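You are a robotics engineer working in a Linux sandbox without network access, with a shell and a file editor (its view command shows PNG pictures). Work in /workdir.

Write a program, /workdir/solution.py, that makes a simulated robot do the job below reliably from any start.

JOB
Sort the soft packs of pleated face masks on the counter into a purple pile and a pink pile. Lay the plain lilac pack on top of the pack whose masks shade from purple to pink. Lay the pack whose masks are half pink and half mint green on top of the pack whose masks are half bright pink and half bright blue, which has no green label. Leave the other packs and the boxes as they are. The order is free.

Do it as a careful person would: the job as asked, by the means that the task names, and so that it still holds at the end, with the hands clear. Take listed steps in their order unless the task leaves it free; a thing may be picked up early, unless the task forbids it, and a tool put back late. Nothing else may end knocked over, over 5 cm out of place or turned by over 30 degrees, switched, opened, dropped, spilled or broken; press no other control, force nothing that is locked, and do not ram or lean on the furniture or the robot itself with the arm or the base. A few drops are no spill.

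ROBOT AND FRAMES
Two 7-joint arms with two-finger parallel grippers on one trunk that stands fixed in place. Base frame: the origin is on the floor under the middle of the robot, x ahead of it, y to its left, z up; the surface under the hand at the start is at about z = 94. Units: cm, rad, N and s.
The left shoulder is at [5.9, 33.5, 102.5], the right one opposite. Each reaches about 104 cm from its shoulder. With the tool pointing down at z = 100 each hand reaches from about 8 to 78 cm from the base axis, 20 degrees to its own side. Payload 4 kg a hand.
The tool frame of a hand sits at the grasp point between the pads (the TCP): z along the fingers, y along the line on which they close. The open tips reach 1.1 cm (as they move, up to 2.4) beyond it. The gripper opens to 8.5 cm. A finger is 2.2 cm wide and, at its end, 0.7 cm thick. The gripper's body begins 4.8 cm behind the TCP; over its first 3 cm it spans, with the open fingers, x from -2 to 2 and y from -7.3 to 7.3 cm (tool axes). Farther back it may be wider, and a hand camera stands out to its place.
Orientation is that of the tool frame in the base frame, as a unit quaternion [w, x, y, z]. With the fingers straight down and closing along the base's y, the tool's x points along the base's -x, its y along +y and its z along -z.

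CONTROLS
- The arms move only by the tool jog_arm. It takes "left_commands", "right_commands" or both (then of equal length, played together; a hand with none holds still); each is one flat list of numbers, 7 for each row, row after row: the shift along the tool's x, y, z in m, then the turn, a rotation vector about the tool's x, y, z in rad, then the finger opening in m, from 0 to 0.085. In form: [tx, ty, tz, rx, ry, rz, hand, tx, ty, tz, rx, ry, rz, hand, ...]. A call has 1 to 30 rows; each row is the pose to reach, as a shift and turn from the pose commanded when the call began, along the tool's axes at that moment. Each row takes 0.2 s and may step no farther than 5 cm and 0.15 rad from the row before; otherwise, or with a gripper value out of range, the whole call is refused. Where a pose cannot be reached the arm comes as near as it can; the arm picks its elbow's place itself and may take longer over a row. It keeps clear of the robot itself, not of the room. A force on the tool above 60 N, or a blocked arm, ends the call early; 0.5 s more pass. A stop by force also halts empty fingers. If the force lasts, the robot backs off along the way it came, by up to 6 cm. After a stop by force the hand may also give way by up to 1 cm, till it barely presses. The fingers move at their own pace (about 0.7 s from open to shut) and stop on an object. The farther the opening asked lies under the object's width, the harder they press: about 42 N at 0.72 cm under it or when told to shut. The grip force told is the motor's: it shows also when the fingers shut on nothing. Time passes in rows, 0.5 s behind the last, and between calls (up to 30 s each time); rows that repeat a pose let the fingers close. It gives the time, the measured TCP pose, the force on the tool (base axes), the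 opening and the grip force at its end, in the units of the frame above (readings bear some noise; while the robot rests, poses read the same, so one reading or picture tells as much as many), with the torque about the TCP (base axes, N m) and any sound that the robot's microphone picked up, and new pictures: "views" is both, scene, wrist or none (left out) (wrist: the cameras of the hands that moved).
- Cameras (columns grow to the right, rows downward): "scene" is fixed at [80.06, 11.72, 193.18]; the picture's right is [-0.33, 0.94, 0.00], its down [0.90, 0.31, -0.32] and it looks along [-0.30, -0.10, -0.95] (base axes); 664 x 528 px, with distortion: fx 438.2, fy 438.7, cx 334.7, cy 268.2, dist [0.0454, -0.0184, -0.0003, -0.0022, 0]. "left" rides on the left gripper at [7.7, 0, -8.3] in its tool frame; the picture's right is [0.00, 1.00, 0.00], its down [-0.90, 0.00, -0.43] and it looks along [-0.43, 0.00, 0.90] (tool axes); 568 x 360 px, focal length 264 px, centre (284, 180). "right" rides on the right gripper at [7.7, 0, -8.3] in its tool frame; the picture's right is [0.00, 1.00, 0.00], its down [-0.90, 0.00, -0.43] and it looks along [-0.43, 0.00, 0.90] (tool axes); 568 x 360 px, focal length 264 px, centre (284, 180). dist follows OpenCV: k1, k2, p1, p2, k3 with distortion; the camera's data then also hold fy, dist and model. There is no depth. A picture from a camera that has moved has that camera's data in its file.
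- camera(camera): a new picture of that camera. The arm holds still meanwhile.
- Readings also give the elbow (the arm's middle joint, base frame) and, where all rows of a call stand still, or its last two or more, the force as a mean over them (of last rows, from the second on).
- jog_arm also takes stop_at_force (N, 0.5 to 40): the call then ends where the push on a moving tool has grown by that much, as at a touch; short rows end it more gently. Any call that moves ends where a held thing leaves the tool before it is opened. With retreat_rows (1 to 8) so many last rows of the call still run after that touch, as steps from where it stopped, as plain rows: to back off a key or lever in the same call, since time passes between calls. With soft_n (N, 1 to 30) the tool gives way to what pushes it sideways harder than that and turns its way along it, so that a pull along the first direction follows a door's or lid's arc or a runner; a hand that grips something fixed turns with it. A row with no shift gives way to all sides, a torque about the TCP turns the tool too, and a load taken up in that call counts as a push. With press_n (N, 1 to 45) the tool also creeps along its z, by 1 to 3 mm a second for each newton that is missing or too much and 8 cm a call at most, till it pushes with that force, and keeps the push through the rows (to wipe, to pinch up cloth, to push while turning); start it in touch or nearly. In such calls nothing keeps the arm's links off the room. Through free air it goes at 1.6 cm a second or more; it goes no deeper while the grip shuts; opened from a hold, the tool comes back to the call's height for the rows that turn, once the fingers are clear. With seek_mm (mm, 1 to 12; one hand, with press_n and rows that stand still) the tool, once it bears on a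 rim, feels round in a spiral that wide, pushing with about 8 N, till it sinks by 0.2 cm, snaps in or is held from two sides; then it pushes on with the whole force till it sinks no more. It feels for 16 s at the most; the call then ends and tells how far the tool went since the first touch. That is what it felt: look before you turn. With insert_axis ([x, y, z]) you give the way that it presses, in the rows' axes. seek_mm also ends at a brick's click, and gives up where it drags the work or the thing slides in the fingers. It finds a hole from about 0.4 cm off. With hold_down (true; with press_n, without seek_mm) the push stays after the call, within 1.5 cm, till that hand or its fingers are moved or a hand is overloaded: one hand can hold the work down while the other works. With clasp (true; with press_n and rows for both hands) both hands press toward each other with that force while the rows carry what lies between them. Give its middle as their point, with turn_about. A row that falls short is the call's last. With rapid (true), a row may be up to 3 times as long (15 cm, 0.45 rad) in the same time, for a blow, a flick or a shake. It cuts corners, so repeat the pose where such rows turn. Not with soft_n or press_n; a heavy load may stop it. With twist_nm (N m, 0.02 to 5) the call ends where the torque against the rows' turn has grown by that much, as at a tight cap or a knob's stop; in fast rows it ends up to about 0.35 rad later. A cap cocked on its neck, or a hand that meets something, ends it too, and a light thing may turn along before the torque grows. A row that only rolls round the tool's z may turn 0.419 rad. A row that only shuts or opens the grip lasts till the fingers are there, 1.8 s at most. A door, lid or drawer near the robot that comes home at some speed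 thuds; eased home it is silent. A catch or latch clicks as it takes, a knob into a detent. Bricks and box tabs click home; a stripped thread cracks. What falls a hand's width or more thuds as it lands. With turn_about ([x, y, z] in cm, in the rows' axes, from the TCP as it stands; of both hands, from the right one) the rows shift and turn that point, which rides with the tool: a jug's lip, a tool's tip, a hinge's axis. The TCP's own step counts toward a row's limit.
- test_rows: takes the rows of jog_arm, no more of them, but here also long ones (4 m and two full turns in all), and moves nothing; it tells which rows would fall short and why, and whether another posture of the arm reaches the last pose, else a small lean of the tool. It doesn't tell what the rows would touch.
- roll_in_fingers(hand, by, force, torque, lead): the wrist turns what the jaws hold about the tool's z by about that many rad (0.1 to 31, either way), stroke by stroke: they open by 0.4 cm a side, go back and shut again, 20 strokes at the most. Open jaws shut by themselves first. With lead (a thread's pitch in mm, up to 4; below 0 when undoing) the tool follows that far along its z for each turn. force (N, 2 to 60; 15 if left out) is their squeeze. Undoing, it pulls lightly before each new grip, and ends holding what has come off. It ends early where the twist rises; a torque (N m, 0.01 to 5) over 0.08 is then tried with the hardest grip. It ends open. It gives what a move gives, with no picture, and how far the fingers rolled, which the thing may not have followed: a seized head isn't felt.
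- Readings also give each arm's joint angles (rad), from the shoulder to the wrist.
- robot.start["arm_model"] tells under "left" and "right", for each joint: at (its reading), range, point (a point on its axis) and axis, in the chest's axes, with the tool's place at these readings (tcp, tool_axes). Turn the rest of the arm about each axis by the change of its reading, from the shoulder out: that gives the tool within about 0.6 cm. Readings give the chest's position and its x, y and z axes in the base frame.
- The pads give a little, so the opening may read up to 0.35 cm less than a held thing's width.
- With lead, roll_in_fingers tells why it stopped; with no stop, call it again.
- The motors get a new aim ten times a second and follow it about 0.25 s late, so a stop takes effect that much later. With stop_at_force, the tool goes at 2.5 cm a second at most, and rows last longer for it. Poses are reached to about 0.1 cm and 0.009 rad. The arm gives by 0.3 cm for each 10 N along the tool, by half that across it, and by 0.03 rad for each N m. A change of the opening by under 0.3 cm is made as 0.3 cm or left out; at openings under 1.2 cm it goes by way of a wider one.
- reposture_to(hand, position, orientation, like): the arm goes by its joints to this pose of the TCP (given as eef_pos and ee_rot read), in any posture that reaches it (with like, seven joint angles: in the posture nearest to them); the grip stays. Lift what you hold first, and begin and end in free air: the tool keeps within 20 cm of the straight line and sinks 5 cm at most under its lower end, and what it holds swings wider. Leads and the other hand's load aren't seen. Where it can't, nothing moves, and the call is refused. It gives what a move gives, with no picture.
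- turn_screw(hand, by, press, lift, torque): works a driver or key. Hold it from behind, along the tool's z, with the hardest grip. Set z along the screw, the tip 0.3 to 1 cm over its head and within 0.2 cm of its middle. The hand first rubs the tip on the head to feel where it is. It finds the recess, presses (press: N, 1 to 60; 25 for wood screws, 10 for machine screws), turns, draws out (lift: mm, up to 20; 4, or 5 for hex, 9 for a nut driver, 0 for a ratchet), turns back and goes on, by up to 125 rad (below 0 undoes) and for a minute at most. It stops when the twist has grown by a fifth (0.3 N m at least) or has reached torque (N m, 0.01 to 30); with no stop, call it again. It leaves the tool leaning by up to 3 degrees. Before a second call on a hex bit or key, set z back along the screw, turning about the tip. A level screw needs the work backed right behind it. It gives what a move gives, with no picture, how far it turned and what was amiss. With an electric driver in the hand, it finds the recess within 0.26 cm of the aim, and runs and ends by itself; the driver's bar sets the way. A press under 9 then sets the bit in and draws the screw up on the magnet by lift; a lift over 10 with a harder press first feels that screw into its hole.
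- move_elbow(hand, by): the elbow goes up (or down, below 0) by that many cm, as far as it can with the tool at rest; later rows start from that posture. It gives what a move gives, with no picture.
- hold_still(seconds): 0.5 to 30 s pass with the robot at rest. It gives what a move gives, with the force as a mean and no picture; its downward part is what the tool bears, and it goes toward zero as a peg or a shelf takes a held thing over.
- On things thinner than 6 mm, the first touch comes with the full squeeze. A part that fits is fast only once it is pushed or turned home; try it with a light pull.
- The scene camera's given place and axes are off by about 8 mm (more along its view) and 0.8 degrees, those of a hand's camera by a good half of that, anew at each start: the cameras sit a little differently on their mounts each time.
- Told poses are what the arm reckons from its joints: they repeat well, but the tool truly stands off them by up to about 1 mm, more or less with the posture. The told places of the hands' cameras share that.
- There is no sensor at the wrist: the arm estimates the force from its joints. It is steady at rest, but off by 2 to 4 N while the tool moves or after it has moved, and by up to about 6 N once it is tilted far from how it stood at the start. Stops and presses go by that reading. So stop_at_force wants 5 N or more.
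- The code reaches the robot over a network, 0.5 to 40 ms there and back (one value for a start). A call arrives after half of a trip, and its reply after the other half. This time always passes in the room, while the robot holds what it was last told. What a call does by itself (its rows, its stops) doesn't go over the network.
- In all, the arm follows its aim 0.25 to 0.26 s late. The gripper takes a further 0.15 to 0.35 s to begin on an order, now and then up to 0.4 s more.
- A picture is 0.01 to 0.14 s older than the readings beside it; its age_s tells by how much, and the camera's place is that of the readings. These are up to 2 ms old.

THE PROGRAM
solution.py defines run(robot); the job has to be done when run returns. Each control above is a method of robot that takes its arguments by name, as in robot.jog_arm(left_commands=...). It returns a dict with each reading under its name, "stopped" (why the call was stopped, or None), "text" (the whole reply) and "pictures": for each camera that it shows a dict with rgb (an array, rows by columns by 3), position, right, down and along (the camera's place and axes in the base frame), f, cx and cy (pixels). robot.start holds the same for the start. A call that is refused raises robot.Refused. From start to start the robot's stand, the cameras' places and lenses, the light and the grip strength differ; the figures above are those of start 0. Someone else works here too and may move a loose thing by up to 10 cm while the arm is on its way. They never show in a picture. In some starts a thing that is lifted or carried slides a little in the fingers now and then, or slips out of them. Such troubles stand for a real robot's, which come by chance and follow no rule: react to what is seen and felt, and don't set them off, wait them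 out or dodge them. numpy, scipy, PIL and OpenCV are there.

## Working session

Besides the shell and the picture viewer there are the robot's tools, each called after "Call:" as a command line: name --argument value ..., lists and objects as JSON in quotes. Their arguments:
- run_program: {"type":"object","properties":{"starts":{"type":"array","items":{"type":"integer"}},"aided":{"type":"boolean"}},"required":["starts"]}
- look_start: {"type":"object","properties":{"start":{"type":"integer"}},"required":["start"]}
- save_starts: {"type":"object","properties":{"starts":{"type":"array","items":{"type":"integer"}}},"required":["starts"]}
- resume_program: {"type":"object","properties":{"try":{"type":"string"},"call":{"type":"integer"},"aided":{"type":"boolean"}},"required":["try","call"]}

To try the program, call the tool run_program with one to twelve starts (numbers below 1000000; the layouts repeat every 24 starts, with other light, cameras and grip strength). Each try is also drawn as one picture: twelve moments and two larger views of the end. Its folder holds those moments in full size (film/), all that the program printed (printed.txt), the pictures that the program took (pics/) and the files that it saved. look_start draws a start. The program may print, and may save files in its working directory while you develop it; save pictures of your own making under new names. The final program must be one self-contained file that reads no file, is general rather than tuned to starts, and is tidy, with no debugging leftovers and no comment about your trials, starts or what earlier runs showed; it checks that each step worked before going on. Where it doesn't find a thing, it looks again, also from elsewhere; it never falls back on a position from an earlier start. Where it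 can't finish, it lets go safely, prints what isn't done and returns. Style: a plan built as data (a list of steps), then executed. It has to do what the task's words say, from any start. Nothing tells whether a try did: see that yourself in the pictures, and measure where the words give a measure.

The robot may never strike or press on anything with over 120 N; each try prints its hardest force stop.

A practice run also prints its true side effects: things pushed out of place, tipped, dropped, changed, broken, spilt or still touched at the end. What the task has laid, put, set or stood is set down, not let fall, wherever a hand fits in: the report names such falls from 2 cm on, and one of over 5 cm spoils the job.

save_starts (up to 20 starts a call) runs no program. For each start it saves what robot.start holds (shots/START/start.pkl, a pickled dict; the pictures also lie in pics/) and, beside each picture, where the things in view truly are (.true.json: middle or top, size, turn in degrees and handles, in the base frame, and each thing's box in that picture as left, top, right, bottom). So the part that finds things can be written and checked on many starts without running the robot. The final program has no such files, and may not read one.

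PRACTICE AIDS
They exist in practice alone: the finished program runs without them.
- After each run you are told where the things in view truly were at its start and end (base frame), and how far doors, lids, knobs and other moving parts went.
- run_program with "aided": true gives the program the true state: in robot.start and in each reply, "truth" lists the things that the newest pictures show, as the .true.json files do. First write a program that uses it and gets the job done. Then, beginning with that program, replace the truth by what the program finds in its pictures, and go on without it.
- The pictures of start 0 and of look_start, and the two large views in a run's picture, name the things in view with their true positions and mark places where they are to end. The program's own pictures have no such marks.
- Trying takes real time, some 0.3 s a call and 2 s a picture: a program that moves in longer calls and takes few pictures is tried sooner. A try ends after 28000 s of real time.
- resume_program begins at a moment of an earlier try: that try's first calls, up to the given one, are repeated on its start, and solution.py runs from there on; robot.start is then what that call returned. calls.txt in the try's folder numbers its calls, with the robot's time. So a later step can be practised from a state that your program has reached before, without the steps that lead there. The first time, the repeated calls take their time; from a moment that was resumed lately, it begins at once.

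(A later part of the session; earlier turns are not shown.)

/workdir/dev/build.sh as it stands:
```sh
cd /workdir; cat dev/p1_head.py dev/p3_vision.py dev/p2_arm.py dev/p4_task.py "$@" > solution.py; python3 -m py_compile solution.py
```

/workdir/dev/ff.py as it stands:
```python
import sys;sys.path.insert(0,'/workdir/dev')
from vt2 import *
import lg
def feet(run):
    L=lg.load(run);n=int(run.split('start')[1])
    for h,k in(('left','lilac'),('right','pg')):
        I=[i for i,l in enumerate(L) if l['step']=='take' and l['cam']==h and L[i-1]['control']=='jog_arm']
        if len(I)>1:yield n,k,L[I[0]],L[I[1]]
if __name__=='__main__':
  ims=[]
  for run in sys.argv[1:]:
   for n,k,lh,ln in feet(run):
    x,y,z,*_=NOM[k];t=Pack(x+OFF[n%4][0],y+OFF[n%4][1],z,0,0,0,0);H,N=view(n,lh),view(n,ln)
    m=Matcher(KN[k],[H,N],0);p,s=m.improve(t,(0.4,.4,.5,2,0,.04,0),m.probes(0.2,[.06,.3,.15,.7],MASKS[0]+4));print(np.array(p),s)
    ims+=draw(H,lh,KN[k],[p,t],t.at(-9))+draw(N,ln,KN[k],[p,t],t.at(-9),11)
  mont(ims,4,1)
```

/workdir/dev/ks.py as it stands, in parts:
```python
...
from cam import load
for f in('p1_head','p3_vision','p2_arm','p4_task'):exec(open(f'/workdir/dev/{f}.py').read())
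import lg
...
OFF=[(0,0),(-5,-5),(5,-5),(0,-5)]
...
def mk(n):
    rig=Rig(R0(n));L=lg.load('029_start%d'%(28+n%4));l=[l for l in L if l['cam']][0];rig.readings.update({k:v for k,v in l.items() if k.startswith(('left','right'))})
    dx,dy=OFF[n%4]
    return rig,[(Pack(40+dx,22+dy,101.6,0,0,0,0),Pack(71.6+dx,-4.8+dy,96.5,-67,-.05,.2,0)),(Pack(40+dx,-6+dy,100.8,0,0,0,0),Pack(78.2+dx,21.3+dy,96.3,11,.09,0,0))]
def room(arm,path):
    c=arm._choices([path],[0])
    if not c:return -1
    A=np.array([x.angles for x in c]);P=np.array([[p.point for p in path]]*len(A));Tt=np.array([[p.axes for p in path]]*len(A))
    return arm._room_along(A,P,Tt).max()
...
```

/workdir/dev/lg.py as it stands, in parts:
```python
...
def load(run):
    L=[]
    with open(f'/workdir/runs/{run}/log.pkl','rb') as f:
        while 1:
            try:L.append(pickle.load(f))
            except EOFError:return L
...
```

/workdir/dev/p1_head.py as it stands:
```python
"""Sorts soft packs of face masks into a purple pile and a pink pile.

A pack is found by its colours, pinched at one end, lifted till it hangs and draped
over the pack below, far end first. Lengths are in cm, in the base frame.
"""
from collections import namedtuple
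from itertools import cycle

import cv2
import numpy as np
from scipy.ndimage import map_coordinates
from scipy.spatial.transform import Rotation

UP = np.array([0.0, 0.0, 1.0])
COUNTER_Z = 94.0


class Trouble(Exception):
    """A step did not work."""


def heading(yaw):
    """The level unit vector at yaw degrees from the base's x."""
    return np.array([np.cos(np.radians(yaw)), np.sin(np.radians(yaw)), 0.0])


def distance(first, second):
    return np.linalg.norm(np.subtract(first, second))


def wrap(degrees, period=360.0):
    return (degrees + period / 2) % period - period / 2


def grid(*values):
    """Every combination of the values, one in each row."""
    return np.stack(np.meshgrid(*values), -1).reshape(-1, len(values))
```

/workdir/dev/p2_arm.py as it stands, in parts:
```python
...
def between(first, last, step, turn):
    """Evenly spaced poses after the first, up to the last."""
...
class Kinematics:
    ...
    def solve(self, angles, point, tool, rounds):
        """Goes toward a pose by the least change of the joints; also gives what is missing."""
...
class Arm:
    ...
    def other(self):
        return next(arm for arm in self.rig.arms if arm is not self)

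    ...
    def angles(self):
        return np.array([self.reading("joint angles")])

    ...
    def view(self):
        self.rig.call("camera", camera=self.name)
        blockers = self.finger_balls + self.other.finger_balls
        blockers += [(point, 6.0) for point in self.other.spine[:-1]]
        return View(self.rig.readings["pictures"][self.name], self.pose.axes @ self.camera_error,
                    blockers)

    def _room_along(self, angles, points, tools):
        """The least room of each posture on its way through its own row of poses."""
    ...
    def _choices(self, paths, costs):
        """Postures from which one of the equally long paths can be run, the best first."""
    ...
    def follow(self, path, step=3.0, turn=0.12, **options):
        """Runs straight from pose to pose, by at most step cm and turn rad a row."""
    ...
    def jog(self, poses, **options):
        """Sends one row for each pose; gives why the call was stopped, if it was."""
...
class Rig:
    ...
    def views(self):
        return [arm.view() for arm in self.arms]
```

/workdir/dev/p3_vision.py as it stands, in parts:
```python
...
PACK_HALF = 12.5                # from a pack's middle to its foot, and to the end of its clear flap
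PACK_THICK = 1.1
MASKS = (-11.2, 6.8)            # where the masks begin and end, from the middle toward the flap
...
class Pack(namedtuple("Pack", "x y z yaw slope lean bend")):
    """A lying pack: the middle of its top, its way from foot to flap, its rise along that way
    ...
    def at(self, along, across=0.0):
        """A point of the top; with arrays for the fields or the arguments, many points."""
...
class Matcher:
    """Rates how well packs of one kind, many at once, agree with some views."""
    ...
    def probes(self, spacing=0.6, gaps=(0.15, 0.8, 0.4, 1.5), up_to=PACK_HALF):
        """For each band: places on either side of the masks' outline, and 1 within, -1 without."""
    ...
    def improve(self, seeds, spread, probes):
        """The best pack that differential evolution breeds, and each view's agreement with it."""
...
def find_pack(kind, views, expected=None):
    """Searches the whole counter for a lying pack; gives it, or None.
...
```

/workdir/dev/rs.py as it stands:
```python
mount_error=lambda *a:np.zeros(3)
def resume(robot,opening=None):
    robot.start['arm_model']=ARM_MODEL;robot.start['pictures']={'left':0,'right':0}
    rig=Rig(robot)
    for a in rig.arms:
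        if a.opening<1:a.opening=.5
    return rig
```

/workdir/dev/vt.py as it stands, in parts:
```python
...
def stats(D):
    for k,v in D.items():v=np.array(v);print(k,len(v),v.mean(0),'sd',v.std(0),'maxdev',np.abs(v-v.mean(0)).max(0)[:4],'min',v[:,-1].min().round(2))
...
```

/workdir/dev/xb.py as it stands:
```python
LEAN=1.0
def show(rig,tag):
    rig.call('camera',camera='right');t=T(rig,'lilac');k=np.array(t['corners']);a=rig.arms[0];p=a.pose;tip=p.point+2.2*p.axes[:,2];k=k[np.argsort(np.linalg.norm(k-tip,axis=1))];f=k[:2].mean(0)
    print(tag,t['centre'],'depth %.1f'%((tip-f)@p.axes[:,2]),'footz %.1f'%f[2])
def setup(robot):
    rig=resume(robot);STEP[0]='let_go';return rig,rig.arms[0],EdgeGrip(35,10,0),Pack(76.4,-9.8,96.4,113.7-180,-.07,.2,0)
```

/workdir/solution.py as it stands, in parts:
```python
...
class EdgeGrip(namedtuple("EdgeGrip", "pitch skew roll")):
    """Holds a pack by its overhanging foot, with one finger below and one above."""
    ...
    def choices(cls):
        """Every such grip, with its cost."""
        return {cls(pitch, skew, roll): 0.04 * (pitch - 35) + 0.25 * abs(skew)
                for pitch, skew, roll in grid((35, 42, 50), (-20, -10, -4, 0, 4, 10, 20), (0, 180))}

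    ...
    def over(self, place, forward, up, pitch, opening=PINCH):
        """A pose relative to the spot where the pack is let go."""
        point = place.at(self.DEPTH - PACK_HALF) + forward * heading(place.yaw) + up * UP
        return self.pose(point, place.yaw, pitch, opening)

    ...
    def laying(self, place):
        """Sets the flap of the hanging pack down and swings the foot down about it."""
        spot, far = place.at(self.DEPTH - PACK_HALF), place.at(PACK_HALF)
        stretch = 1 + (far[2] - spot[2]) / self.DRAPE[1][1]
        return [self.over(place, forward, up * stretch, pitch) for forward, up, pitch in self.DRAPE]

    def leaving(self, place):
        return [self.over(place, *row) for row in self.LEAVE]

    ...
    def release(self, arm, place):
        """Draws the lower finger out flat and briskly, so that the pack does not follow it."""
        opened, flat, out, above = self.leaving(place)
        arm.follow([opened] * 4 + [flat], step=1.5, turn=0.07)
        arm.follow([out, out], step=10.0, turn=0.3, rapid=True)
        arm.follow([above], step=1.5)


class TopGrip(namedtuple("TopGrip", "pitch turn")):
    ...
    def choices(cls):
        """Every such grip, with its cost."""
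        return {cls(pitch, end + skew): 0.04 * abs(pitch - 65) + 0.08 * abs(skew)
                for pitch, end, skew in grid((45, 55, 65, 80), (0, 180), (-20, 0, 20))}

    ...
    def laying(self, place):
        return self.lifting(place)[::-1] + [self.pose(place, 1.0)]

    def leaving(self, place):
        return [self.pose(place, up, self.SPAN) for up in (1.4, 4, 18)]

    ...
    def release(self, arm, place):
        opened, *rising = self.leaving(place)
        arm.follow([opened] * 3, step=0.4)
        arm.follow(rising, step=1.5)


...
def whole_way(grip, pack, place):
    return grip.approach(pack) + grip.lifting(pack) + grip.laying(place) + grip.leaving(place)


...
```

View /workdir/dev/v.png

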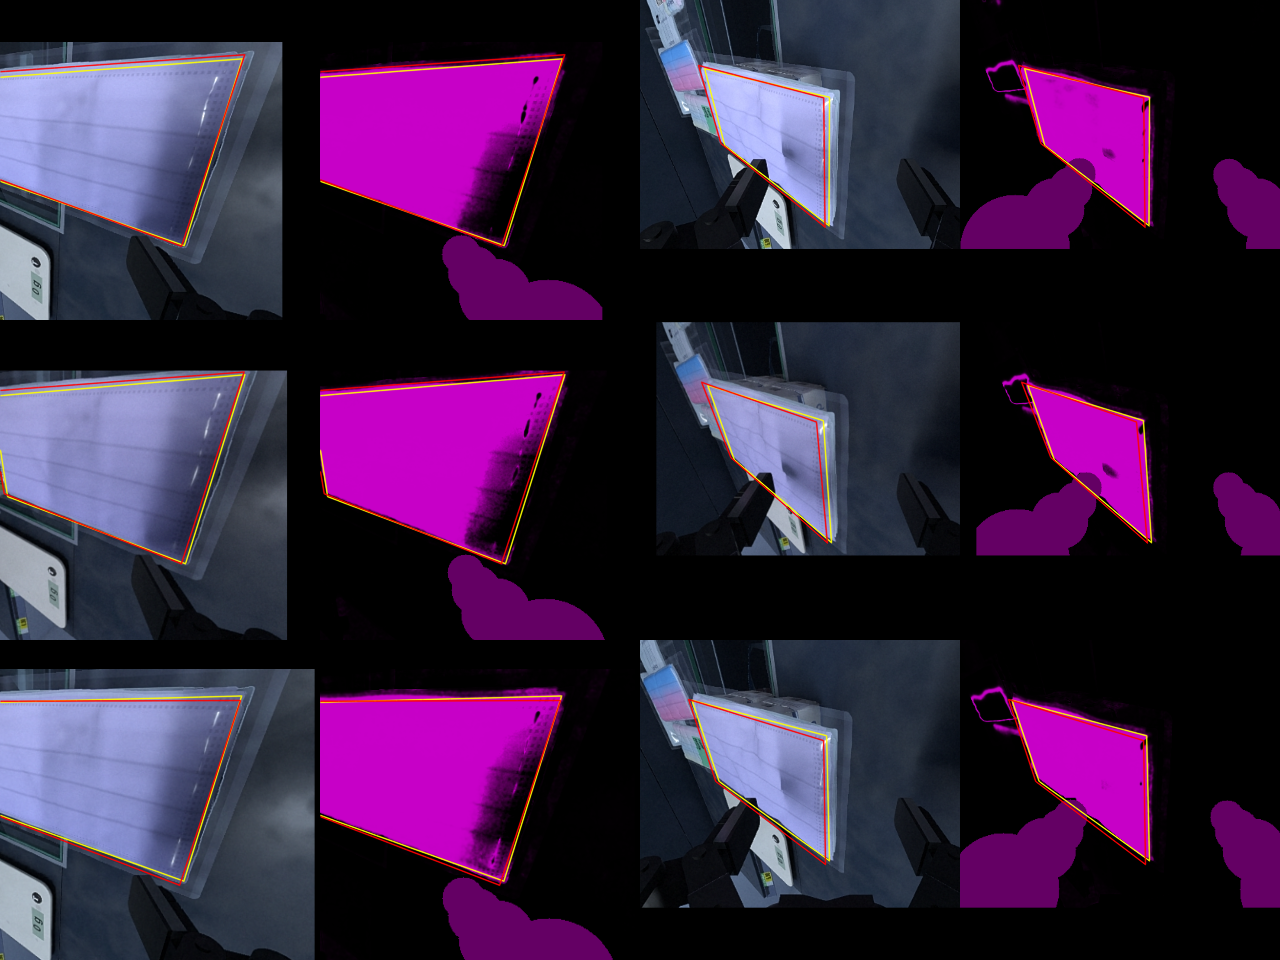

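```bash
cd /workdir && cat > dev/ff2.py <<'E'
from ff import *
C=[c for r in RUNS if r[:3] in('029','030','034') and r!='030_start32' for c in feet(r)]
for lo,hi in((.3,.6),(.22,.42),(.15,.35)):
  D={}
  for n,k,lh,ln in C:
    x,y,z,*_=NOM[k];t=Pack(x+OFF[n%4][0],y+OFF[n%4][1],z,0,0,0,0);H,N=view(n,lh),view(n,ln)
    for v,l in((H,lh),(N,ln)):li=l['pic']['rgb'].mean(2);v.lit=np.clip((li/np.percentile(li,98)-lo)/(hi-lo),0,1)
    m=Matcher(KN[k],[H,N],0);p,s=m.improve(t._replace(bend=-.15),(0.4,.4,.5,2,0,.04,0),m.probes(0.2,[.06,.3,.15,.7],MASKS[0]+4))
    D.setdefault(k,[]).append([*(p.at(-12.5)-t.at(-12.5)),p.yaw,*s,s.min()])
  print(lo,hi);stats(D)
E
cd dev; python3 ff2.py; cat > ks2.py <<'E'
from ks import *
np.set_printoptions(precision=2,suppress=True,linewidth=200)
for n in(30,34,35):
    rig,J=mk(n);L=lg.load('034_start%d'%n);rig.readings.update({k:v for k,v in L[-1].items() if k.startswith(('left','right'))});a=rig.arms[0]
    path=[a.pose]+whole_way(EdgeGrip(50,0,180),*J[0]);P=np.array([[p.point for p in path]]);A=np.array([[p.axes for p in path]])
    print(n,a.angles,np.array([a._room_along(a.angles,P[:,:i],A[:,:i])[0] for i in range(1,len(path)+1)]))
E
python3 ks2.py; grep -h repo ../runs/034_start3[045]/trace.txt | grep choose; python3 -c "
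import lg
for n in(30,34,35):print([l['text'] for l in lg.load('034_start%d'%n) if l['step']=='choose_grip'][-1][:400].split('\n')[0:2])"
```

```text
0.3 0.6
lilac 18 [-0.2   0.01 -0.06  1.87  0.58  0.6   0.52] sd [0.11 0.14 0.06 0.88 0.14 0.07 0.12] maxdev [0.21 0.36 0.16 2.24] min 0.29
pg 8 [ 0.11  0.25  0.41 -1.52  0.72  0.5   0.5 ] sd [0.1  0.15 0.07 1.08 0.04 0.04 0.04] maxdev [0.17 0.32 0.12 2.58] min 0.47
0.22 0.42
lilac 18 [-0.18  0.02 -0.07  1.91  0.59  0.6   0.55] sd [0.09 0.16 0.07 1.74 0.08 0.06 0.07] maxdev [0.15 0.39 0.2  6.49] min 0.41
pg 8 [ 0.11  0.26  0.41 -1.52  0.73  0.51  0.51] sd [0.1  0.13 0.07 1.08 0.04 0.05 0.05] maxdev [0.17 0.29 0.13 2.56] min 0.47
0.15 0.35
lilac 18 [-0.18  0.02 -0.07  1.96  0.59  0.6   0.56] sd [0.09 0.16 0.07 1.71 0.06 0.06 0.06] maxdev [0.14 0.4  0.19 6.38] min 0.47
pg 8 [ 0.11  0.22  0.41 -1.55  0.73  0.51  0.51] sd [0.11 0.15 0.07 1.13 0.05 0.05 0.05] maxdev [0.19 0.25 0.13 2.59] min 0.47
30 [[-1.31  0.38 -2.67  1.88  0.85  1.48  0.18]] [ 4.56  4.5   4.5   4.5   4.5   4.5   4.5   4.5   4.5   4.5   4.5   4.5  -1.   -1.   -1.   -1.   -1.   -1.   -1.   -1.   -1.   -1.   -1.  ]
34 [[-1.33  0.39 -2.69  1.86  0.85  1.5   0.18]] [ 4.31  4.31  4.31  4.31  4.31  4.31  4.31  4.31  4.31  4.31  4.31  4.31 -1.   -1.   -1.   -1.   -1.   -1.   -1.   -1.   -1.   -1.   -1.  ]
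35 [[-0.18 -0.68 -0.53  1.88 -0.11  1.19  1.22]] [10.28 10.28  8.77  8.49  4.23  4.23  4.23  4.23  4.23  4.23  4.23  4.23 -1.   -1.   -1.   -1.   -1.   -1.   -1.   -1.   -1.   -1.   -1.  ]
7 choose_grip repo 18.6 left [ 33.2  17.2 119.2] op 8.53 F [-0.6, -0.8, 2.2] 
6 choose_grip repo 22.7 left [ 33.1  17.6 119.8] op 8.52 F [1.3, -1.1, -0.6] 
6 choose_grip repo 18.5 left [ 27.9  17.7 119.8] op 8.52 F [1.9, 0.3, 0.4] 
['time: 18.6', 'left_eef_pos: [33.25, 17.19, 119.17]']
['time: 22.7', 'left_eef_pos: [33.13, 17.65, 119.83]']
['time: 18.5', 'left_eef_pos: [27.94, 17.69, 119.78]']
```

```bash
cd /workdir/dev; cat > ks2.py <<'E'
from ks import *
np.set_printoptions(precision=2,suppress=True,linewidth=200)
for n in(30,35):
    rig,J=mk(n);L=lg.load('034_start%d'%n);rig.readings.update({k:v for k,v in L[-1].items() if k.startswith(('left','right'))});a=rig.arms[0]
    path=[a.pose]+whole_way(EdgeGrip(50,0,180),*J[0]);q=a.angles
    for i in range(1,15):
        for p in between(path[i-1],path[i],4,.2):
            q,m=a.joints.solve(q,p.point[None],p.axes[None],2)
            if i>11:print(n,i,q,m,a.joints.room(q,a.other.spine))
E
python3 ks2.py
```

```text
30 12 [[-1.39  0.22 -2.24  1.92  1.47  0.77  0.05]] [0.01] [9.81]
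30 12 [[-1.37  0.15 -2.07  1.9   1.47  0.51  0.07]] [0.03] [11.77]
30 12 [[-1.36  0.   -1.85  1.87  1.41  0.17  0.1 ]] [0.21] [14.41]
30 12 [[-1.59 -0.18 -1.84  1.83  1.39 -0.22  0.05]] [0.6] [10.07]
30 12 [[-1.82 -0.31 -1.92  1.75  1.4  -0.49 -0.  ]] [0.06] [6.65]
30 12 [[-2.   -0.42 -1.99  1.67  1.34 -0.69  0.03]] [0.01] [6.38]
30 12 [[-2.14 -0.52 -2.06  1.56  1.3  -0.85  0.03]] [0.01] [8.28]
30 12 [[-2.27 -0.62 -2.12  1.42  1.27 -0.98  0.02]] [0.01] [9.43]
30 12 [[-2.38 -0.72 -2.19  1.26  1.25 -1.08 -0.01]] [0.01] [8.05]
30 12 [[-2.49 -0.82 -2.24  1.05  1.23 -1.16 -0.06]] [0.02] [6.73]
30 12 [[-2.61 -0.95 -2.3   0.76  1.21 -1.21 -0.15]] [0.05] [5.31]
30 13 [[-2.6  -0.96 -2.31  0.86  1.18 -1.22 -0.05]] [0.] [5.51]
30 14 [[-2.59 -0.94 -2.27  0.89  1.26 -1.26 -0.08]] [0.] [5.55]
30 14 [[-2.59 -0.92 -2.24  0.9   1.33 -1.3  -0.11]] [0.] [5.57]
35 12 [[-0.53 -0.46 -0.8   1.99 -0.01  0.28  1.24]] [0.] [9.22]
35 12 [[-0.52 -0.34 -0.86  1.98  0.01  0.17  1.28]] [0.01] [10.64]
35 12 [[-0.54 -0.22 -0.94  1.96  0.05  0.07  1.32]] [0.02] [12.79]
35 12 [[-0.64 -0.07 -1.09  1.93  0.11 -0.    1.38]] [0.21] [16.09]
35 12 [[-0.5   0.07 -1.02  1.88  0.14 -0.04  1.49]] [1.] [18.83]
35 12 [[-0.29  0.22 -0.87  1.8   0.16 -0.07  1.58]] [0.04] [17.7]
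35 12 [[-0.32  0.39 -0.99  1.71  0.26 -0.05  1.64]] [0.01] [16.98]
35 12 [[-0.31  0.56 -1.08  1.59  0.35  0.02  1.72]] [0.02] [16.03]
35 12 [[-0.28  0.75 -1.2   1.44  0.44  0.13  1.82]] [0.02] [14.8]
35 12 [[-0.22  0.93 -1.33  1.26  0.52  0.29  1.96]] [0.03] [13.14]
35 12 [[-0.13  1.1  -1.46  1.03  0.55  0.48  2.14]] [0.04] [10.98]
35 13 [[-0.16  1.13 -1.45  1.11  0.57  0.42  2.15]] [0.] [10.84]
35 14 [[-0.19  1.09 -1.42  1.13  0.56  0.48  2.12]] [0.] [11.22]
35 14 [[-0.22  1.05 -1.4   1.15  0.55  0.55  2.09]] [0.] [11.51]
```

```bash
cd /workdir && cat > dev/ed.py <<'E'
class Ed:
    def __init__(s,f):s.p=f'/workdir/dev/{f}.py'
    def __enter__(s):s.s=open(s.p).read();return s
    def __exit__(s,t,*a):
        if not t:open(s.p,'w').write(s.s)
    def __call__(s,a,b):
        assert s.s.count(a)==1,(s.s.count(a),a)
        s.s=s.s.replace(a,b)
    def span(s,a,b,new):
        i=s.s.index(a);j=s.s.index(b,i) if b else len(s.s);s.s=s.s[:i]+new+s.s[j:]
E
cd dev; python3 - <<'E'
from ed import Ed
with Ed('p2_arm') as R:
    R('''"""The least margin, in cm, to joint ends, the mast, the counter and the other arm."""''','''"""The least margin, in cm, to joint ends, dead centres, mast, counter and other arm."""''')
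    R('''        apart = np.linalg''','''        _, shoulder, upper, _, lower, wrist, _ = angles.T
        dead_centres = np.hypot([shoulder, shoulder, wrist], [wrist, np.cos(upper), np.cos(lower)])
        apart = np.linalg''')
    R('''            12 * joints.min(1),
''','''            12 * joints.min(1),
            0.5 + 8 * dead_centres.min(0),
''')
    R("np.where(miss < 0.5,","np.where(miss < 1.2,")
with Ed('p3_vision') as R:
    R("- 0.3) / 0.3, 0, 1)","- 0.15) / 0.2, 0, 1)")
E
cat > ks3.py <<'E'
from ks import *
import time
np.set_printoptions(precision=2,suppress=True,linewidth=200)
def job(a):
    n,i=a;rig,J=mk(n);arm=rig.arms[i];o=[]
    for k in range(3):
        G,C=zip(*EdgeGrip.choices().items());paths=[whole_way(g,*J[i]) for g in G];t=time.time();c=arm._choices(paths,C)[0];path=paths[c.number]
        r=arm._room_along(c.angles[None],np.array([[p.point for p in path]]),np.array([[p.axes for p in path]]))
        o.append(f'{n} {arm.name} {np.array(G[c.number])} {r} {c.angles} {time.time()-t:.1f}')
    return '\n'.join(o)
from multiprocessing import Pool
print(*Pool().map(job,[(n,i) for i in(0,1) for n in range(4)]),sep='\n')
E
OMP_NUM_THREADS=1 python3 ks3.py
```

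```text
0 left [ 50   0 180] [1.3] [ 0.25 -0.61 -0.35  1.95  0.19  1.18  0.95] 2.5
0 left [ 50   0 180] [1.42] [-1.38  0.51 -2.91  1.95  0.81  1.64  0.09] 2.9
0 left [ 50   0 180] [1.34] [ 0.43 -0.57 -0.32  1.95  0.3   1.22  0.8 ] 2.8
1 left [ 35   0 180] [1.08] [ 0.19 -0.8  -0.66  2.01  0.24  1.12  0.69] 2.8
1 left [ 50   0 180] [2.28] [-0.99  0.38 -2.84  1.9   0.79  1.79 -0.2 ] 3.1
1 left [ 50   0 180] [2.24] [-0.87  0.39 -2.78  1.89  0.81  1.83 -0.25] 3.0
2 left [ 42   0 180] [2.29] [-1.4   0.37 -2.82  1.97  0.95  1.46  0.05] 3.0
2 left [ 50   0 180] [2.87] [-1.29  0.38 -2.67  1.87  0.86  1.49  0.15] 2.9
2 left [ 50   0 180] [2.88] [-1.29  0.38 -2.67  1.87  0.86  1.49  0.15] 3.0
3 left [ 50   0 180] [2.49] [ 1.71 -0.38  0.15  1.91  0.76  1.6   0.03] 3.4
3 left [ 42   0 180] [1.84] [ 1.51 -0.37 -0.07  1.98  0.81  1.55 -0.03] 3.6
3 left [ 50   0 180] [2.25] [ 1.65 -0.38  0.12  1.91  0.74  1.58  0.05] 3.5
0 right [50  0  0] [2.26] [ 0.27 -0.18 -0.98  1.72  0.53  1.32  0.22] 3.0
0 right [50  0  0] [2.26] [ 0.2  -0.2  -1.02  1.72  0.5   1.3   0.26] 2.8
0 right [50  0  0] [2.26] [ 0.19 -0.2  -1.02  1.72  0.5   1.3   0.26] 2.9
1 right [50  0  0] [2.89] [ 0.39 -0.39 -0.79  1.82  0.37  1.33  0.35] 3.1
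1 right [50  0  0] [2.88] [-0.46  0.3  -2.4   1.82  0.85  1.8  -0.33] 2.9
1 right [50  0  0] [2.88] [-0.46  0.3  -2.4   1.82  0.85  1.8  -0.33] 3.3
2 right [35  0  0] [3.19] [ 0.16 -0.41 -0.85  1.96  0.6   0.99  0.31] 3.2
2 right [35  0  0] [2.93] [-0.72  0.27 -2.4   1.97  1.12  1.59 -0.25] 3.2
2 right [35  0  0] [2.98] [ 0.42 -0.31 -0.75  1.96  0.75  1.1   0.14] 3.1
3 right [35  0  0] [3.05] [ 1.37 -0.21 -0.28  1.97  0.9   1.5  -0.2 ] 3.5
3 right [35  0  0] [3.38] [ 1.23 -0.21 -0.39  1.97  0.89  1.47 -0.17] 3.3
3 right [35  0  0] [3.23] [ 1.36 -0.21 -0.29  1.97  0.9   1.5  -0.2 ] 3.7
```

```bash
cd /workdir && cat > dev/xc.py <<'E'
def run(robot):
    rig,a,g,P=setup(robot);P=Pack(*P.at(0,2),*P[3:]);o=lambda *r:g.over(P,*r)
    a.jog(between(a.pose,o(.6,2.5,24,4),1,.07));show(rig,'back')
    a.jog(between(a.pose,o(1,5.5,18,4),1,.07));show(rig,'tilt')
    a.jog([o(-7,3,22,4)]*2,rapid=True);show(rig,'out')
E
sh dev/build.sh dev/dbg.py dev/am.py dev/rs.py dev/xb.py dev/xc.py
```

```text
(no output)
```

Call:
resume_program --try "030_start34" --call 32 --aided true

```text
start 34: the program ran to its end; ended at 86 s after 6 calls; force stops 0; side effects: none; picture: runs/035_start34/film.png
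truly, at the start (base frame, cm): lilac mask pack middle [45.0, 17.0, 101.3], turned -90.0 degrees; purple and pink mask pack middle [76.6, -9.8, 96.2], turned 23.0 degrees; pink and green mask pack middle [45.1, -11.0, 100.5], turned -90.0 degrees; pink and blue mask pack middle [83.2, 16.3, 96.0], turned 101.0 degrees; pink sweets box middle [43.5, -11.0, 96.7], turned 0.0 degrees; berry chew bar middle [43.0, -11.0, 95.2], turned -1.0 degrees; berry chew bar middle [45.5, -11.0, 95.2], turned 0.0 degrees; kitchen scale tare button middle [50.9, 37.5, 95.9], slid to -0.0 (shut 0.0, open 0.2); soap box middle [43.5, 17.0, 99.1], turned -90.0 degrees; soap box middle [43.5, 17.0, 95.7], turned -90.0 degrees; soap box middle [50.5, 17.0, 99.1], turned -90.0 degrees; kitchen scale middle [59.5, 43.0, 94.9], turned -90.0 degrees; soap box middle [50.5, 17.0, 95.7], turned -90.0 degrees
truly, at the end (base frame, cm): lilac mask pack middle [68.2, -9.8, 95.9]; purple and pink mask pack middle [76.4, -9.8, 96.2], turned 23.0 degrees; pink and green mask pack middle [45.1, -11.0, 100.5], turned -90.0 degrees; pink and blue mask pack middle [83.1, 16.4, 96.0], turned 101.0 degrees; green-label mask pack middle [77.0, -2.0, 95.5], turned 6.0 degrees; white mask pack middle [90.7, 1.5, 95.3], turned -167.0 degrees; soap box middle [50.5, 17.0, 99.1], turned -90.0 degrees; soap box middle [50.5, 17.0, 95.7], turned -90.0 degrees; green-label mask pack middle [79.3, 27.9, 95.2], turned 95.0 degrees; kids mask pack middle [88.2, -11.3, 96.4], turned 128.0 degrees; white mask pack middle [92.1, 18.7, 95.8], turned -170.0 degrees; soap box middle [43.5, 17.0, 99.1], turned -90.0 degrees; berry chew bar middle [48.0, -11.0, 95.2], turned 1.0 degrees; soap box middle [43.5, 17.0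, 95.7], turned -90.0 degrees; berry chew bar middle [45.5, -11.0, 95.2], turned 0.0 degrees; pink sweets box middle [43.5, -11.0, 96.7], turned 0.0 degrees
truly, parts that move: kitchen scale tare button slides from 0 (shut) to 2 (open) mm: -0 at the start, -0 to -0 on the way, -0 at the end
back [69.1, -10.1, 96.9] depth 2.5 footz 101.3
tilt [68.9, -10.2, 97.2] depth 2.0 footz 102.9
out [68.2, -9.8, 95.9] depth -4.8 footz 96.8
```

```bash
cd /workdir/dev; python3 - <<'E'
from ed import Ed
with Ed('p4_task') as R:
    R.span('''    def release(self, arm, place):
        """Draws''','class TopGrip','''    def release(self, arm, place, look):
        """Draws the lower finger out flat and briskly; gives whether the pack stayed behind.

        A pack that has followed the finger is pinched again.
        """
        opened, flat, out, above = self.leaving(place)
        arm.follow([opened] * 4 + [flat], step=1.5, turn=0.07)
        arm.follow([out, out], step=10.0, turn=0.3, rapid=True)
        pack = look()
        if pack and (pack.at(-PACK_HALF) - out.point) @ heading(place.yaw) < 0:
            arm.follow([self.over(place, *self.LEAVE[2][:3])] * 4, step=0.3)
            return False
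        arm.follow([above], step=1.5)
        return True


''')
    R('''    def release(self, arm, place):
        opened, *rising''','''    def release(self, arm, place, look):
        opened, *rising''')
    R('''        arm.follow(rising, step=1.5)
''','''        arm.follow(rising, step=1.5)
        return True
''')
    R("np.clip(7 * self.bottom.lean, -1.4, 1.4)","np.clip(5 * self.bottom.lean, -1, 1)")
    R("NEAT = (1.8, 10) ","NEAT = (2.2, 14) ")
    R("PILED = (3.5, 25) ","PILED = (4.5, 35) ")
    R.span('def lay(rig','        pile.top = lies or','''def look_at_laid(rig, pile):
    return find_pack(pile.top_kind, rig.views(), pile.aim._replace(z=pile.aim.z + PACK_THICK))


def lay(rig, pile):
    """Lays the pack down and looks at it; if it lies askew, lifts it and lays it anew."""
    arm, grip, place = pile.arm, pile.grip, pile.place(pile.aim.yaw)
    for tries_left in (2, 1, 0):
        way_down = grip.laying(pile.aim)
        arm.follow(way_down, step=1.2, turn=0.07)
        lies = look_at_laid(rig, pile)
''')
    R('''    pile.grip.release(pile.arm, pile.aim)

''','''    for _ in range(3):
        if pile.grip.release(pile.arm, pile.aim, lambda: look_at_laid(rig, pile)):
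            return
        lay(rig, pile)
    raise Trouble(f"the {pile.top_kind.name} pack clings to the fingers")

''')
    R("        pile.grip.release(arm, pile.aim)\n","        pile.grip.release(arm, pile.aim, lambda: None)\n")
    R("if arm is None or arm.opening > 1:",'''if arm is None or arm.opening > 1 or "left the tool" in str(arm.rig.readings["stopped"]):''')
E
cd ..; sh dev/build.sh dev/dbg.py
```

```text
(no output)
```

Call:
run_program --starts '[40,41,42,43,44,45,46,47]'

```text
start 40: the program ran to its end; ended at 106 s after 62 calls; force stops 0; side effects: none; picture: runs/036_start40/film.png
truly, at the start (base frame, cm): lilac mask pack middle [40.0, 22.0, 101.3], turned -90.0 degrees; purple and pink mask pack middle [71.6, -4.8, 96.2], turned 23.0 degrees; pink and green mask pack middle [40.1, -6.0, 100.5], turned -90.0 degrees; pink and blue mask pack middle [78.2, 21.3, 96.0], turned 101.0 degrees; soap box middle [38.5, 22.0, 99.1], turned -90.0 degrees; soap box middle [45.5, 22.0, 99.1], turned -90.0 degrees; soap box middle [38.5, 22.0, 95.7], turned -90.0 degrees; soap box middle [45.5, 22.0, 95.7], turned -90.0 degrees; pink sweets box middle [38.5, -6.0, 96.7], turned 0.0 degrees; berry chew bar middle [38.0, -6.0, 95.2], turned -1.0 degrees; berry chew bar middle [40.5, -6.0, 95.2], turned 0.0 degrees; berry chew bar middle [43.0, -6.0, 95.2], turned 1.0 degrees; kitchen scale tare button middle [45.9, 42.5, 95.9], slid to -0.0 (shut 0.0, open 0.2); kitchen scale middle [54.5, 48.0, 94.9], turned -90.0 degrees; green-label mask pack middle [74.4, 32.8, 95.2], turned 95.0 degrees
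truly, at the end (base frame, cm): lilac mask pack middle [70.9, -5.2, 97.4]; purple and pink mask pack middle [71.4, -4.9, 96.1], turned 24.0 degrees; pink and green mask pack middle [79.0, 20.3, 97.1]; pink and blue mask pack middle [78.0, 21.6, 96.0], turned 101.0 degrees; kitchen scale tare button middle [45.9, 42.5, 95.9], slid to -0.0 (shut 0.0, open 0.2); kitchen scale middle [54.5, 48.0, 94.9], turned -90.0 degrees; soap box middle [45.5, 22.0, 99.1], turned -90.0 degrees; soap box middle [38.5, 22.0, 99.1], turned -90.0 degrees; soap box middle [45.5, 22.0, 95.7], turned -90.0 degrees; soap box middle [38.5, 22.0, 95.7], turned -90.0 degrees
truly, parts that move: kitchen scale tare button slides from 0 (shut) to 2 (open) mm: -0 at the start, -0 to -0 on the way, -0 at the end
Done: the lilac pack on the purple and pink pack.
Done: the pink and green pack on the pink and blue pack.

start 41: the program ran to its end; ended at 105 s after 64 calls; force stops 0; side effects: none; picture: runs/036_start41/film.png
truly, at the start (base frame, cm): lilac mask pack middle [35.0, 17.0, 101.3], turned -90.0 degrees; purple and pink mask pack middle [66.6, -9.8, 96.2], turned 23.0 degrees; pink and green mask pack middle [35.1, -11.0, 100.5], turned -90.0 degrees; pink and blue mask pack middle [73.2, 16.3, 96.0], turned 101.0 degrees; soap box middle [40.5, 17.0, 99.1], turned -90.0 degrees; soap box middle [33.5, 17.0, 99.1], turned -90.0 degrees; soap box middle [40.5, 17.0, 95.7], turned -90.0 degrees; soap box middle [33.5, 17.0, 95.7], turned -90.0 degrees; pink sweets box middle [33.5, -11.0, 96.7], turned 0.0 degrees; kitchen scale tare button middle [40.9, 37.5, 95.9], slid to -0.0 (shut 0.0, open 0.2); kitchen scale middle [49.5, 43.0, 94.9], turned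 -90.0 degrees; green-label mask pack middle [69.4, 27.8, 95.2], turned 95.0 degrees; green-label mask pack middle [67.0, -2.1, 95.5], turned 6.0 degrees; white mask pack middle [82.1, 18.7, 95.8], turned -170.0 degrees
truly, at the end (base frame, cm): lilac mask pack middle [66.1, -9.6, 97.8]; purple and pink mask pack middle [66.4, -9.9, 96.1], turned 24.0 degrees; pink and green mask pack middle [72.6, 15.8, 97.0]; pink and blue mask pack middle [73.0, 16.6, 96.0], turned 100.0 degrees; kitchen scale tare button middle [40.9, 37.5, 95.9], slid to -0.0 (shut 0.0, open 0.2); kitchen scale middle [49.5, 43.0, 94.9], turned -90.0 degrees; soap box middle [40.5, 17.0, 99.1], turned -90.0 degrees; soap box middle [33.5, 17.0, 99.1], turned -90.0 degrees; soap box middle [40.5, 17.0, 95.7], turned -90.0 degrees; soap box middle [33.5, 17.0, 95.7], turned -90.0 degrees
truly, parts that move: kitchen scale tare button slides from 0 (shut) to 2 (open) mm: -0 at the start, -0 to -0 on the way, -0 at the end
Done: the lilac pack on the purple and pink pack.
Done: the pink and green pack on the pink and blue pack.

start 42: the program ran to its end; ended at 109 s after 64 calls; force stops 0; side effects: none; picture: runs/036_start42/film.png
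truly, at the start (base frame, cm): lilac mask pack middle [45.0, 17.0, 101.3], turned -90.0 degrees; purple and pink mask pack middle [76.6, -9.8, 96.2], turned 23.0 degrees; pink and green mask pack middle [45.1, -11.0, 100.5], turned -90.0 degrees; pink and blue mask pack middle [83.2, 16.3, 96.0], turned 101.0 degrees; pink sweets box middle [43.5, -11.0, 96.7], turned 0.0 degrees; berry chew bar middle [45.5, -11.0, 95.2], turned 0.0 degrees; soap box middle [50.5, 17.0, 99.1], turned -90.0 degrees; berry chew bar middle [48.0, -11.0, 95.2], turned 1.0 degrees; soap box middle [50.5, 17.0, 95.7], turned -90.0 degrees; kitchen scale tare button middle [50.9, 37.5, 95.9], slid to -0.0 (shut 0.0, open 0.2); kitchen scale middle [59.5, 43.0, 94.9], turned -90.0 degrees; green-label mask pack middle [77.0, -2.1, 95.5], turned 6.0 degrees
truly, at the end (base frame, cm): lilac mask pack middle [76.0, -10.1, 97.2]; purple and pink mask pack middle [76.4, -9.9, 96.1], turned 24.0 degrees; pink and green mask pack middle [81.9, 16.5, 96.9]; pink and blue mask pack middle [83.0, 16.6, 95.9], turned 100.0 degrees; kitchen scale tare button middle [50.9, 37.5, 95.9], slid to -0.0 (shut 0.0, open 0.2); kitchen scale middle [59.5, 43.0, 94.9], turned -90.0 degrees; soap box middle [43.5, 17.0, 99.1], turned -90.0 degrees; soap box middle [50.5, 17.0, 99.1], turned -90.0 degrees; soap box middle [43.5, 17.0, 95.7], turned -90.0 degrees; soap box middle [50.5, 17.0, 95.7], turned -90.0 degrees; pink sweets box middle [43.5, -11.0, 96.7], turned 0.0 degrees
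truly, parts that move: kitchen scale tare button slides from 0 (shut) to 2 (open) mm: -0 at the start, -0 to -0 on the way, -0 at the end
Done: the lilac pack on the purple and pink pack.
Done: the pink and green pack on the pink and blue pack.

start 43: the program ran to its end; ended at 142 s after 75 calls; force stops 0; side effects: none; picture: runs/036_start43/film.png
truly, at the start (base frame, cm): lilac mask pack middle [40.0, 17.0, 101.3], turned -90.0 degrees; purple and pink mask pack middle [71.6, -9.8, 96.2], turned 23.0 degrees; pink and green mask pack middle [40.1, -11.0, 100.5], turned -90.0 degrees; pink and blue mask pack middle [78.2, 16.3, 96.0], turned 101.0 degrees; soap box middle [45.5, 17.0, 99.1], turned -90.0 degrees; soap box middle [45.5, 17.0, 95.7], turned -90.0 degrees; soap box middle [38.5, 17.0, 95.7], turned -90.0 degrees; pink sweets box middle [38.5, -11.0, 96.7], turned 0.0 degrees; berry chew bar middle [43.0, -11.0, 95.2], turned 1.0 degrees; berry chew bar middle [40.5, -11.0, 95.2], turned 0.0 degrees; berry chew bar middle [38.0, -11.0, 95.2], turned -1.0 degrees; kitchen scale tare button middle [45.9, 37.5, 95.9], slid to -0.0 (shut 0.0, open 0.2); kitchen scale middle [54.5, 43.0, 94.9], turned -90.0 degrees; green-label mask pack middle [72.0, -2.1, 95.5], turned 6.0 degrees; green-label mask pack middle [74.4, 27.8, 95.2], turned 95.0 degrees; kids mask pack middle [83.2, -11.2, 96.4], turned 128.0 degrees
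truly, at the end (base frame, cm): lilac mask pack middle [71.3, -10.2, 96.7]; purple and pink mask pack middle [71.5, -9.7, 95.9]; pink and green mask pack middle [78.6, 17.4, 97.0]; pink and blue mask pack middle [78.1, 16.5, 95.9], turned 101.0 degrees; kitchen scale tare button middle [45.9, 37.5, 95.9], slid to -0.0 (shut 0.0, open 0.2); kitchen scale middle [54.5, 43.0, 94.9], turned -90.0 degrees; soap box middle [45.5, 17.0, 99.1], turned -90.0 degrees; soap box middle [38.6, 17.0, 99.1], turned -90.0 degrees; soap box middle [45.5, 17.0, 95.7], turned -90.0 degrees; soap box middle [38.5, 17.0, 95.7], turned -90.0 degrees
truly, parts that move: kitchen scale tare button slides from 0 (shut) to 2 (open) mm: -0 at the start, -0 to -0 on the way, -0 at the end
take failed: the lilac pack is out of this grip's reach
take failed: the lilac pack is out of this grip's reach
take failed: the lilac pack is out of this grip's reach
Done: the lilac pack on the purple and pink pack.
Done: the pink and green pack on the pink and blue pack.

start 44: the program ran to its end; ended at 104 s after 62 calls; force stops 0; side effects: none; picture: runs/036_start44/film.png
truly, at the start (base frame, cm): lilac mask pack middle [40.0, 22.0, 101.3], turned -90.0 degrees; purple and pink mask pack middle [71.6, -4.8, 96.2], turned 23.0 degrees; pink and green mask pack middle [40.1, -6.0, 100.5], turned -90.0 degrees; pink and blue mask pack middle [78.2, 21.3, 96.0], turned 101.0 degrees; soap box middle [38.5, 22.0, 99.1], turned -90.0 degrees; soap box middle [45.5, 22.0, 99.1], turned -90.0 degrees; soap box middle [38.5, 22.0, 95.7], turned -90.0 degrees; pink sweets box middle [38.5, -6.0, 96.7], turned 0.0 degrees; soap box middle [45.5, 22.0, 95.7], turned -90.0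 degrees; berry chew bar middle [40.5, -6.0, 95.2], turned 0.0 degrees; berry chew bar middle [43.0, -6.0, 95.2], turned 1.0 degrees; kitchen scale tare button middle [45.9, 42.5, 95.9], slid to -0.0 (shut 0.0, open 0.2); kitchen scale middle [54.5, 48.0, 94.9], turned -90.0 degrees; green-label mask pack middle [72.0, 2.9, 95.5], turned 6.0 degrees
truly, at the end (base frame, cm): lilac mask pack middle [72.7, -5.5, 97.5]; purple and pink mask pack middle [71.3, -4.9, 96.1], turned 24.0 degrees; pink and green mask pack middle [78.3, 20.8, 97.1]; pink and blue mask pack middle [78.0, 21.6, 95.9], turned 100.0 degrees; kitchen scale tare button middle [45.9, 42.5, 95.9], slid to -0.0 (shut 0.0, open 0.2); kitchen scale middle [54.5, 48.0, 94.9], turned -90.0 degrees; soap box middle [45.5, 22.0, 99.1], turned -90.0 degrees; soap box middle [38.5, 22.0, 99.1], turned -90.0 degrees; soap box middle [45.5, 22.0, 95.7], turned -90.0 degrees; soap box middle [38.5, 22.0, 95.7], turned -90.0 degrees
truly, parts that move: kitchen scale tare button slides from 0 (shut) to 2 (open) mm: -0 at the start, -0 to -0 on the way, -0 at the end
Done: the lilac pack on the purple and pink pack.
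Done: the pink and green pack on the pink and blue pack.

start 45: the program ran to its end; ended at 158 s after 86 calls; force stops 0; side effects: none; picture: runs/036_start45/film.png
truly, at the start (base frame, cm): lilac mask pack middle [35.0, 17.0, 101.3], turned -90.0 degrees; purple and pink mask pack middle [66.6, -9.8, 96.2], turned 23.0 degrees; pink and green mask pack middle [35.1, -11.0, 100.5], turned -90.0 degrees; pink and blue mask pack middle [73.2, 16.3, 96.0], turned 101.0 degrees; soap box middle [40.5, 17.0, 99.1], turned -90.0 degrees; soap box middle [40.5, 17.0, 95.7], turned -90.0 degrees; pink sweets box middle [33.5, -11.0, 96.7], turned 0.0 degrees; kitchen scale tare button middle [40.9, 37.5, 95.9], slid to -0.0 (shut 0.0, open 0.2); green-label mask pack middle [67.0, -2.1, 95.5], turned 6.0 degrees; kitchen scale middle [49.5, 43.0, 94.9], turned -90.0 degrees; green-label mask pack middle [69.4, 27.8, 95.2], turned 95.0 degrees; kids mask pack middle [78.2, -11.2, 96.4], turned 128.0 degrees; white mask pack middle [82.1, 18.7, 95.8], turned -170.0 degrees; white mask pack middle [80.8, 1.5, 95.3], turned -167.0 degrees
truly, at the end (base frame, cm): lilac mask pack middle [64.5, -10.9, 96.7]; purple and pink mask pack middle [64.4, -10.3, 95.6], turned 29.0 degrees; pink and green mask pack middle [71.5, 16.9, 96.1]; pink and blue mask pack middle [71.7, 16.9, 95.1]; kitchen scale tare button middle [40.9, 37.5, 95.9], slid to -0.0 (shut 0.0, open 0.2); kitchen scale middle [49.5, 43.0, 94.9], turned -90.0 degrees; soap box middle [40.5, 17.0, 99.1], turned -90.0 degrees; soap box middle [33.5, 17.0, 99.1], turned -90.0 degrees; soap box middle [40.5, 17.0, 95.7], turned -90.0 degrees; soap box middle [33.5, 17.0,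 95.7], turned -90.0 degrees
truly, parts that move: kitchen scale tare button slides from 0 (shut) to 2 (open) mm: -0 at the start, -0 to -0 on the way, -0 at the end
inspect failed: the pink and green pack does not lie squarely on its pile
Done: the lilac pack on the purple and pink pack.
Done: the pink and green pack on the pink and blue pack.

start 46: the program ran to its end; ended at 124 s after 69 calls; force stops 0; side effects: none; picture: runs/036_start46/film.png
truly, at the start (base frame, cm): lilac mask pack middle [45.0, 17.0, 101.3], turned -90.0 degrees; purple and pink mask pack middle [76.6, -9.8, 96.2], turned 23.0 degrees; pink and green mask pack middle [45.1, -11.0, 100.5], turned -90.0 degrees; pink and blue mask pack middle [83.2, 16.3, 96.0], turned 101.0 degrees; pink sweets box middle [43.5, -11.0, 96.7], turned 0.0 degrees; kitchen scale tare button middle [50.9, 37.5, 95.9], slid to -0.0 (shut 0.0, open 0.2); soap box middle [43.5, 17.0, 99.1], turned -90.0 degrees; soap box middle [43.5, 17.0, 95.7], turned -90.0 degrees; soap box middle [50.5, 17.0, 99.1], turned -90.0 degrees; kitchen scale middle [59.5, 43.0, 94.9], turned -90.0 degrees; soap box middle [50.5, 17.0, 95.7], turned -90.0 degrees
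truly, at the end (base frame, cm): lilac mask pack middle [76.6, -9.8, 97.3]; purple and pink mask pack middle [76.3, -9.9, 96.1], turned 24.0 degrees; pink and green mask pack middle [80.8, 16.9, 96.7]; pink and blue mask pack middle [83.1, 16.6, 95.9], turned 100.0 degrees; kitchen scale tare button middle [50.9, 37.5, 95.9], slid to -0.0 (shut 0.0, open 0.2); kitchen scale middle [59.5, 43.0, 94.9], turned -90.0 degrees; soap box middle [43.5, 17.0, 99.1], turned -90.0 degrees; soap box middle [50.0, 17.2, 99.1], turned -93.0 degrees; soap box middle [43.5, 17.0, 95.7], turned -90.0 degrees; soap box middle [50.4, 17.0, 95.7], turned -91.0 degrees; pink sweets box middle [43.5, -11.0, 96.7], turned 0.0 degrees
truly, parts that move: kitchen scale tare button slides from 0 (shut) to 2 (open) mm: -0 at the start, -0 to -0 on the way, -0 at the end
Done: the lilac pack on the purple and pink pack.
Done: the pink and green pack on the pink and blue pack.

start 47: the program ran to its end; ended at 216 s after 103 calls; force stops 0; side effects: masks purple was pushed out of place; masks pastel was pushed out of place; masks lilac was dropped, not set down; lilac mask pack was let fall 5 cm into its place; picture: runs/036_start47/film.png
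truly, at the start (base frame, cm): lilac mask pack middle [40.0, 17.0, 101.3], turned -90.0 degrees; purple and pink mask pack middle [71.6, -9.8, 96.2], turned 23.0 degrees; pink and green mask pack middle [40.1, -11.0, 100.5], turned -90.0 degrees; pink and blue mask pack middle [78.2, 16.3, 96.0], turned 101.0 degrees; soap box middle [38.5, 17.0, 99.1], turned -90.0 degrees; soap box middle [45.5, 17.0, 99.1], turned -90.0 degrees; soap box middle [38.5, 17.0, 95.7], turned -90.0 degrees; soap box middle [45.5, 17.0, 95.7], turned -90.0 degrees; pink sweets box middle [38.5, -11.0, 96.7], turned 0.0 degrees; berry chew bar middle [43.0, -11.0, 95.2], turned 1.0 degrees; kitchen scale tare button middle [45.9, 37.5, 95.9], slid to -0.0 (shut 0.0, open 0.2); kitchen scale middle [54.5, 43.0, 94.9], turned -90.0 degrees; green-label mask pack middle [74.4, 27.8, 95.2], turned 95.0 degrees; green-label mask pack middle [72.0, -2.1, 95.5], turned 6.0 degrees
truly, at the end (base frame, cm): lilac mask pack middle [65.6, -2.5, 95.3]; purple and pink mask pack middle [65.4, -6.1, 94.8]; pink and green mask pack middle [77.1, 16.2, 96.8]; pink and blue mask pack middle [76.8, 16.2, 95.8], turned 94.0 degrees; kitchen scale tare button middle [45.9, 37.5, 95.9], slid to -0.0 (shut 0.0, open 0.2); kitchen scale middle [54.5, 43.0, 94.9], turned -90.0 degrees; soap box middle [45.5, 17.0, 99.1], turned -90.0 degrees; soap box middle [38.5, 17.0, 99.1], turned -90.0 degrees; soap box middle [45.5, 17.0, 95.7], turned -90.0 degrees; soap box middle [38.5, 17.0, 95.7], turned -90.0 degrees; pink sweets box middle [38.5, -11.0, 96.7], turned 0.0 degrees
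truly, parts that move: kitchen scale tare button slides from 0 (shut) to 2 (open) mm: -0 at the start, -0 to -0 on the way, -0 at the end
inspect failed: the lilac pack does not lie squarely on its pile
!! 41 82.3 ['stopped in row 6 (left hand): the held thing left the tool; the commanded pose is now the measured one']
lift failed: the left arm stopped: stopped in row 6 (left hand): the held thing left the tool; the commanded pose is now the measured one
take failed: the lilac pack is out of this grip's reach
!! 60 127.8 ['stopped in row 11 (right hand): the held thing left the tool; the commanded pose is now the measured one']
lift failed: the right arm stopped: stopped in row 11 (right hand): the held thing left the tool; the commanded pose is now the measured one
!! 61 129.2 ['right hand out of reach, approached as far as the arm can: row 2 (row 2: joint 4 at its end (1 is at the shoulder); short by 1.1 c']
take failed: the fingers caught no fold of the lilac pack
!! 73 162.3 ['right hand out of reach, approached as far as the arm can: row 6 (row 6: joint 4 at its end (1 is at the shoulder); short by 0.8 c']
NOT done: the lilac pack on the purple and pink pack.
Done: the pink and green pack on the pink and blue pack.
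```

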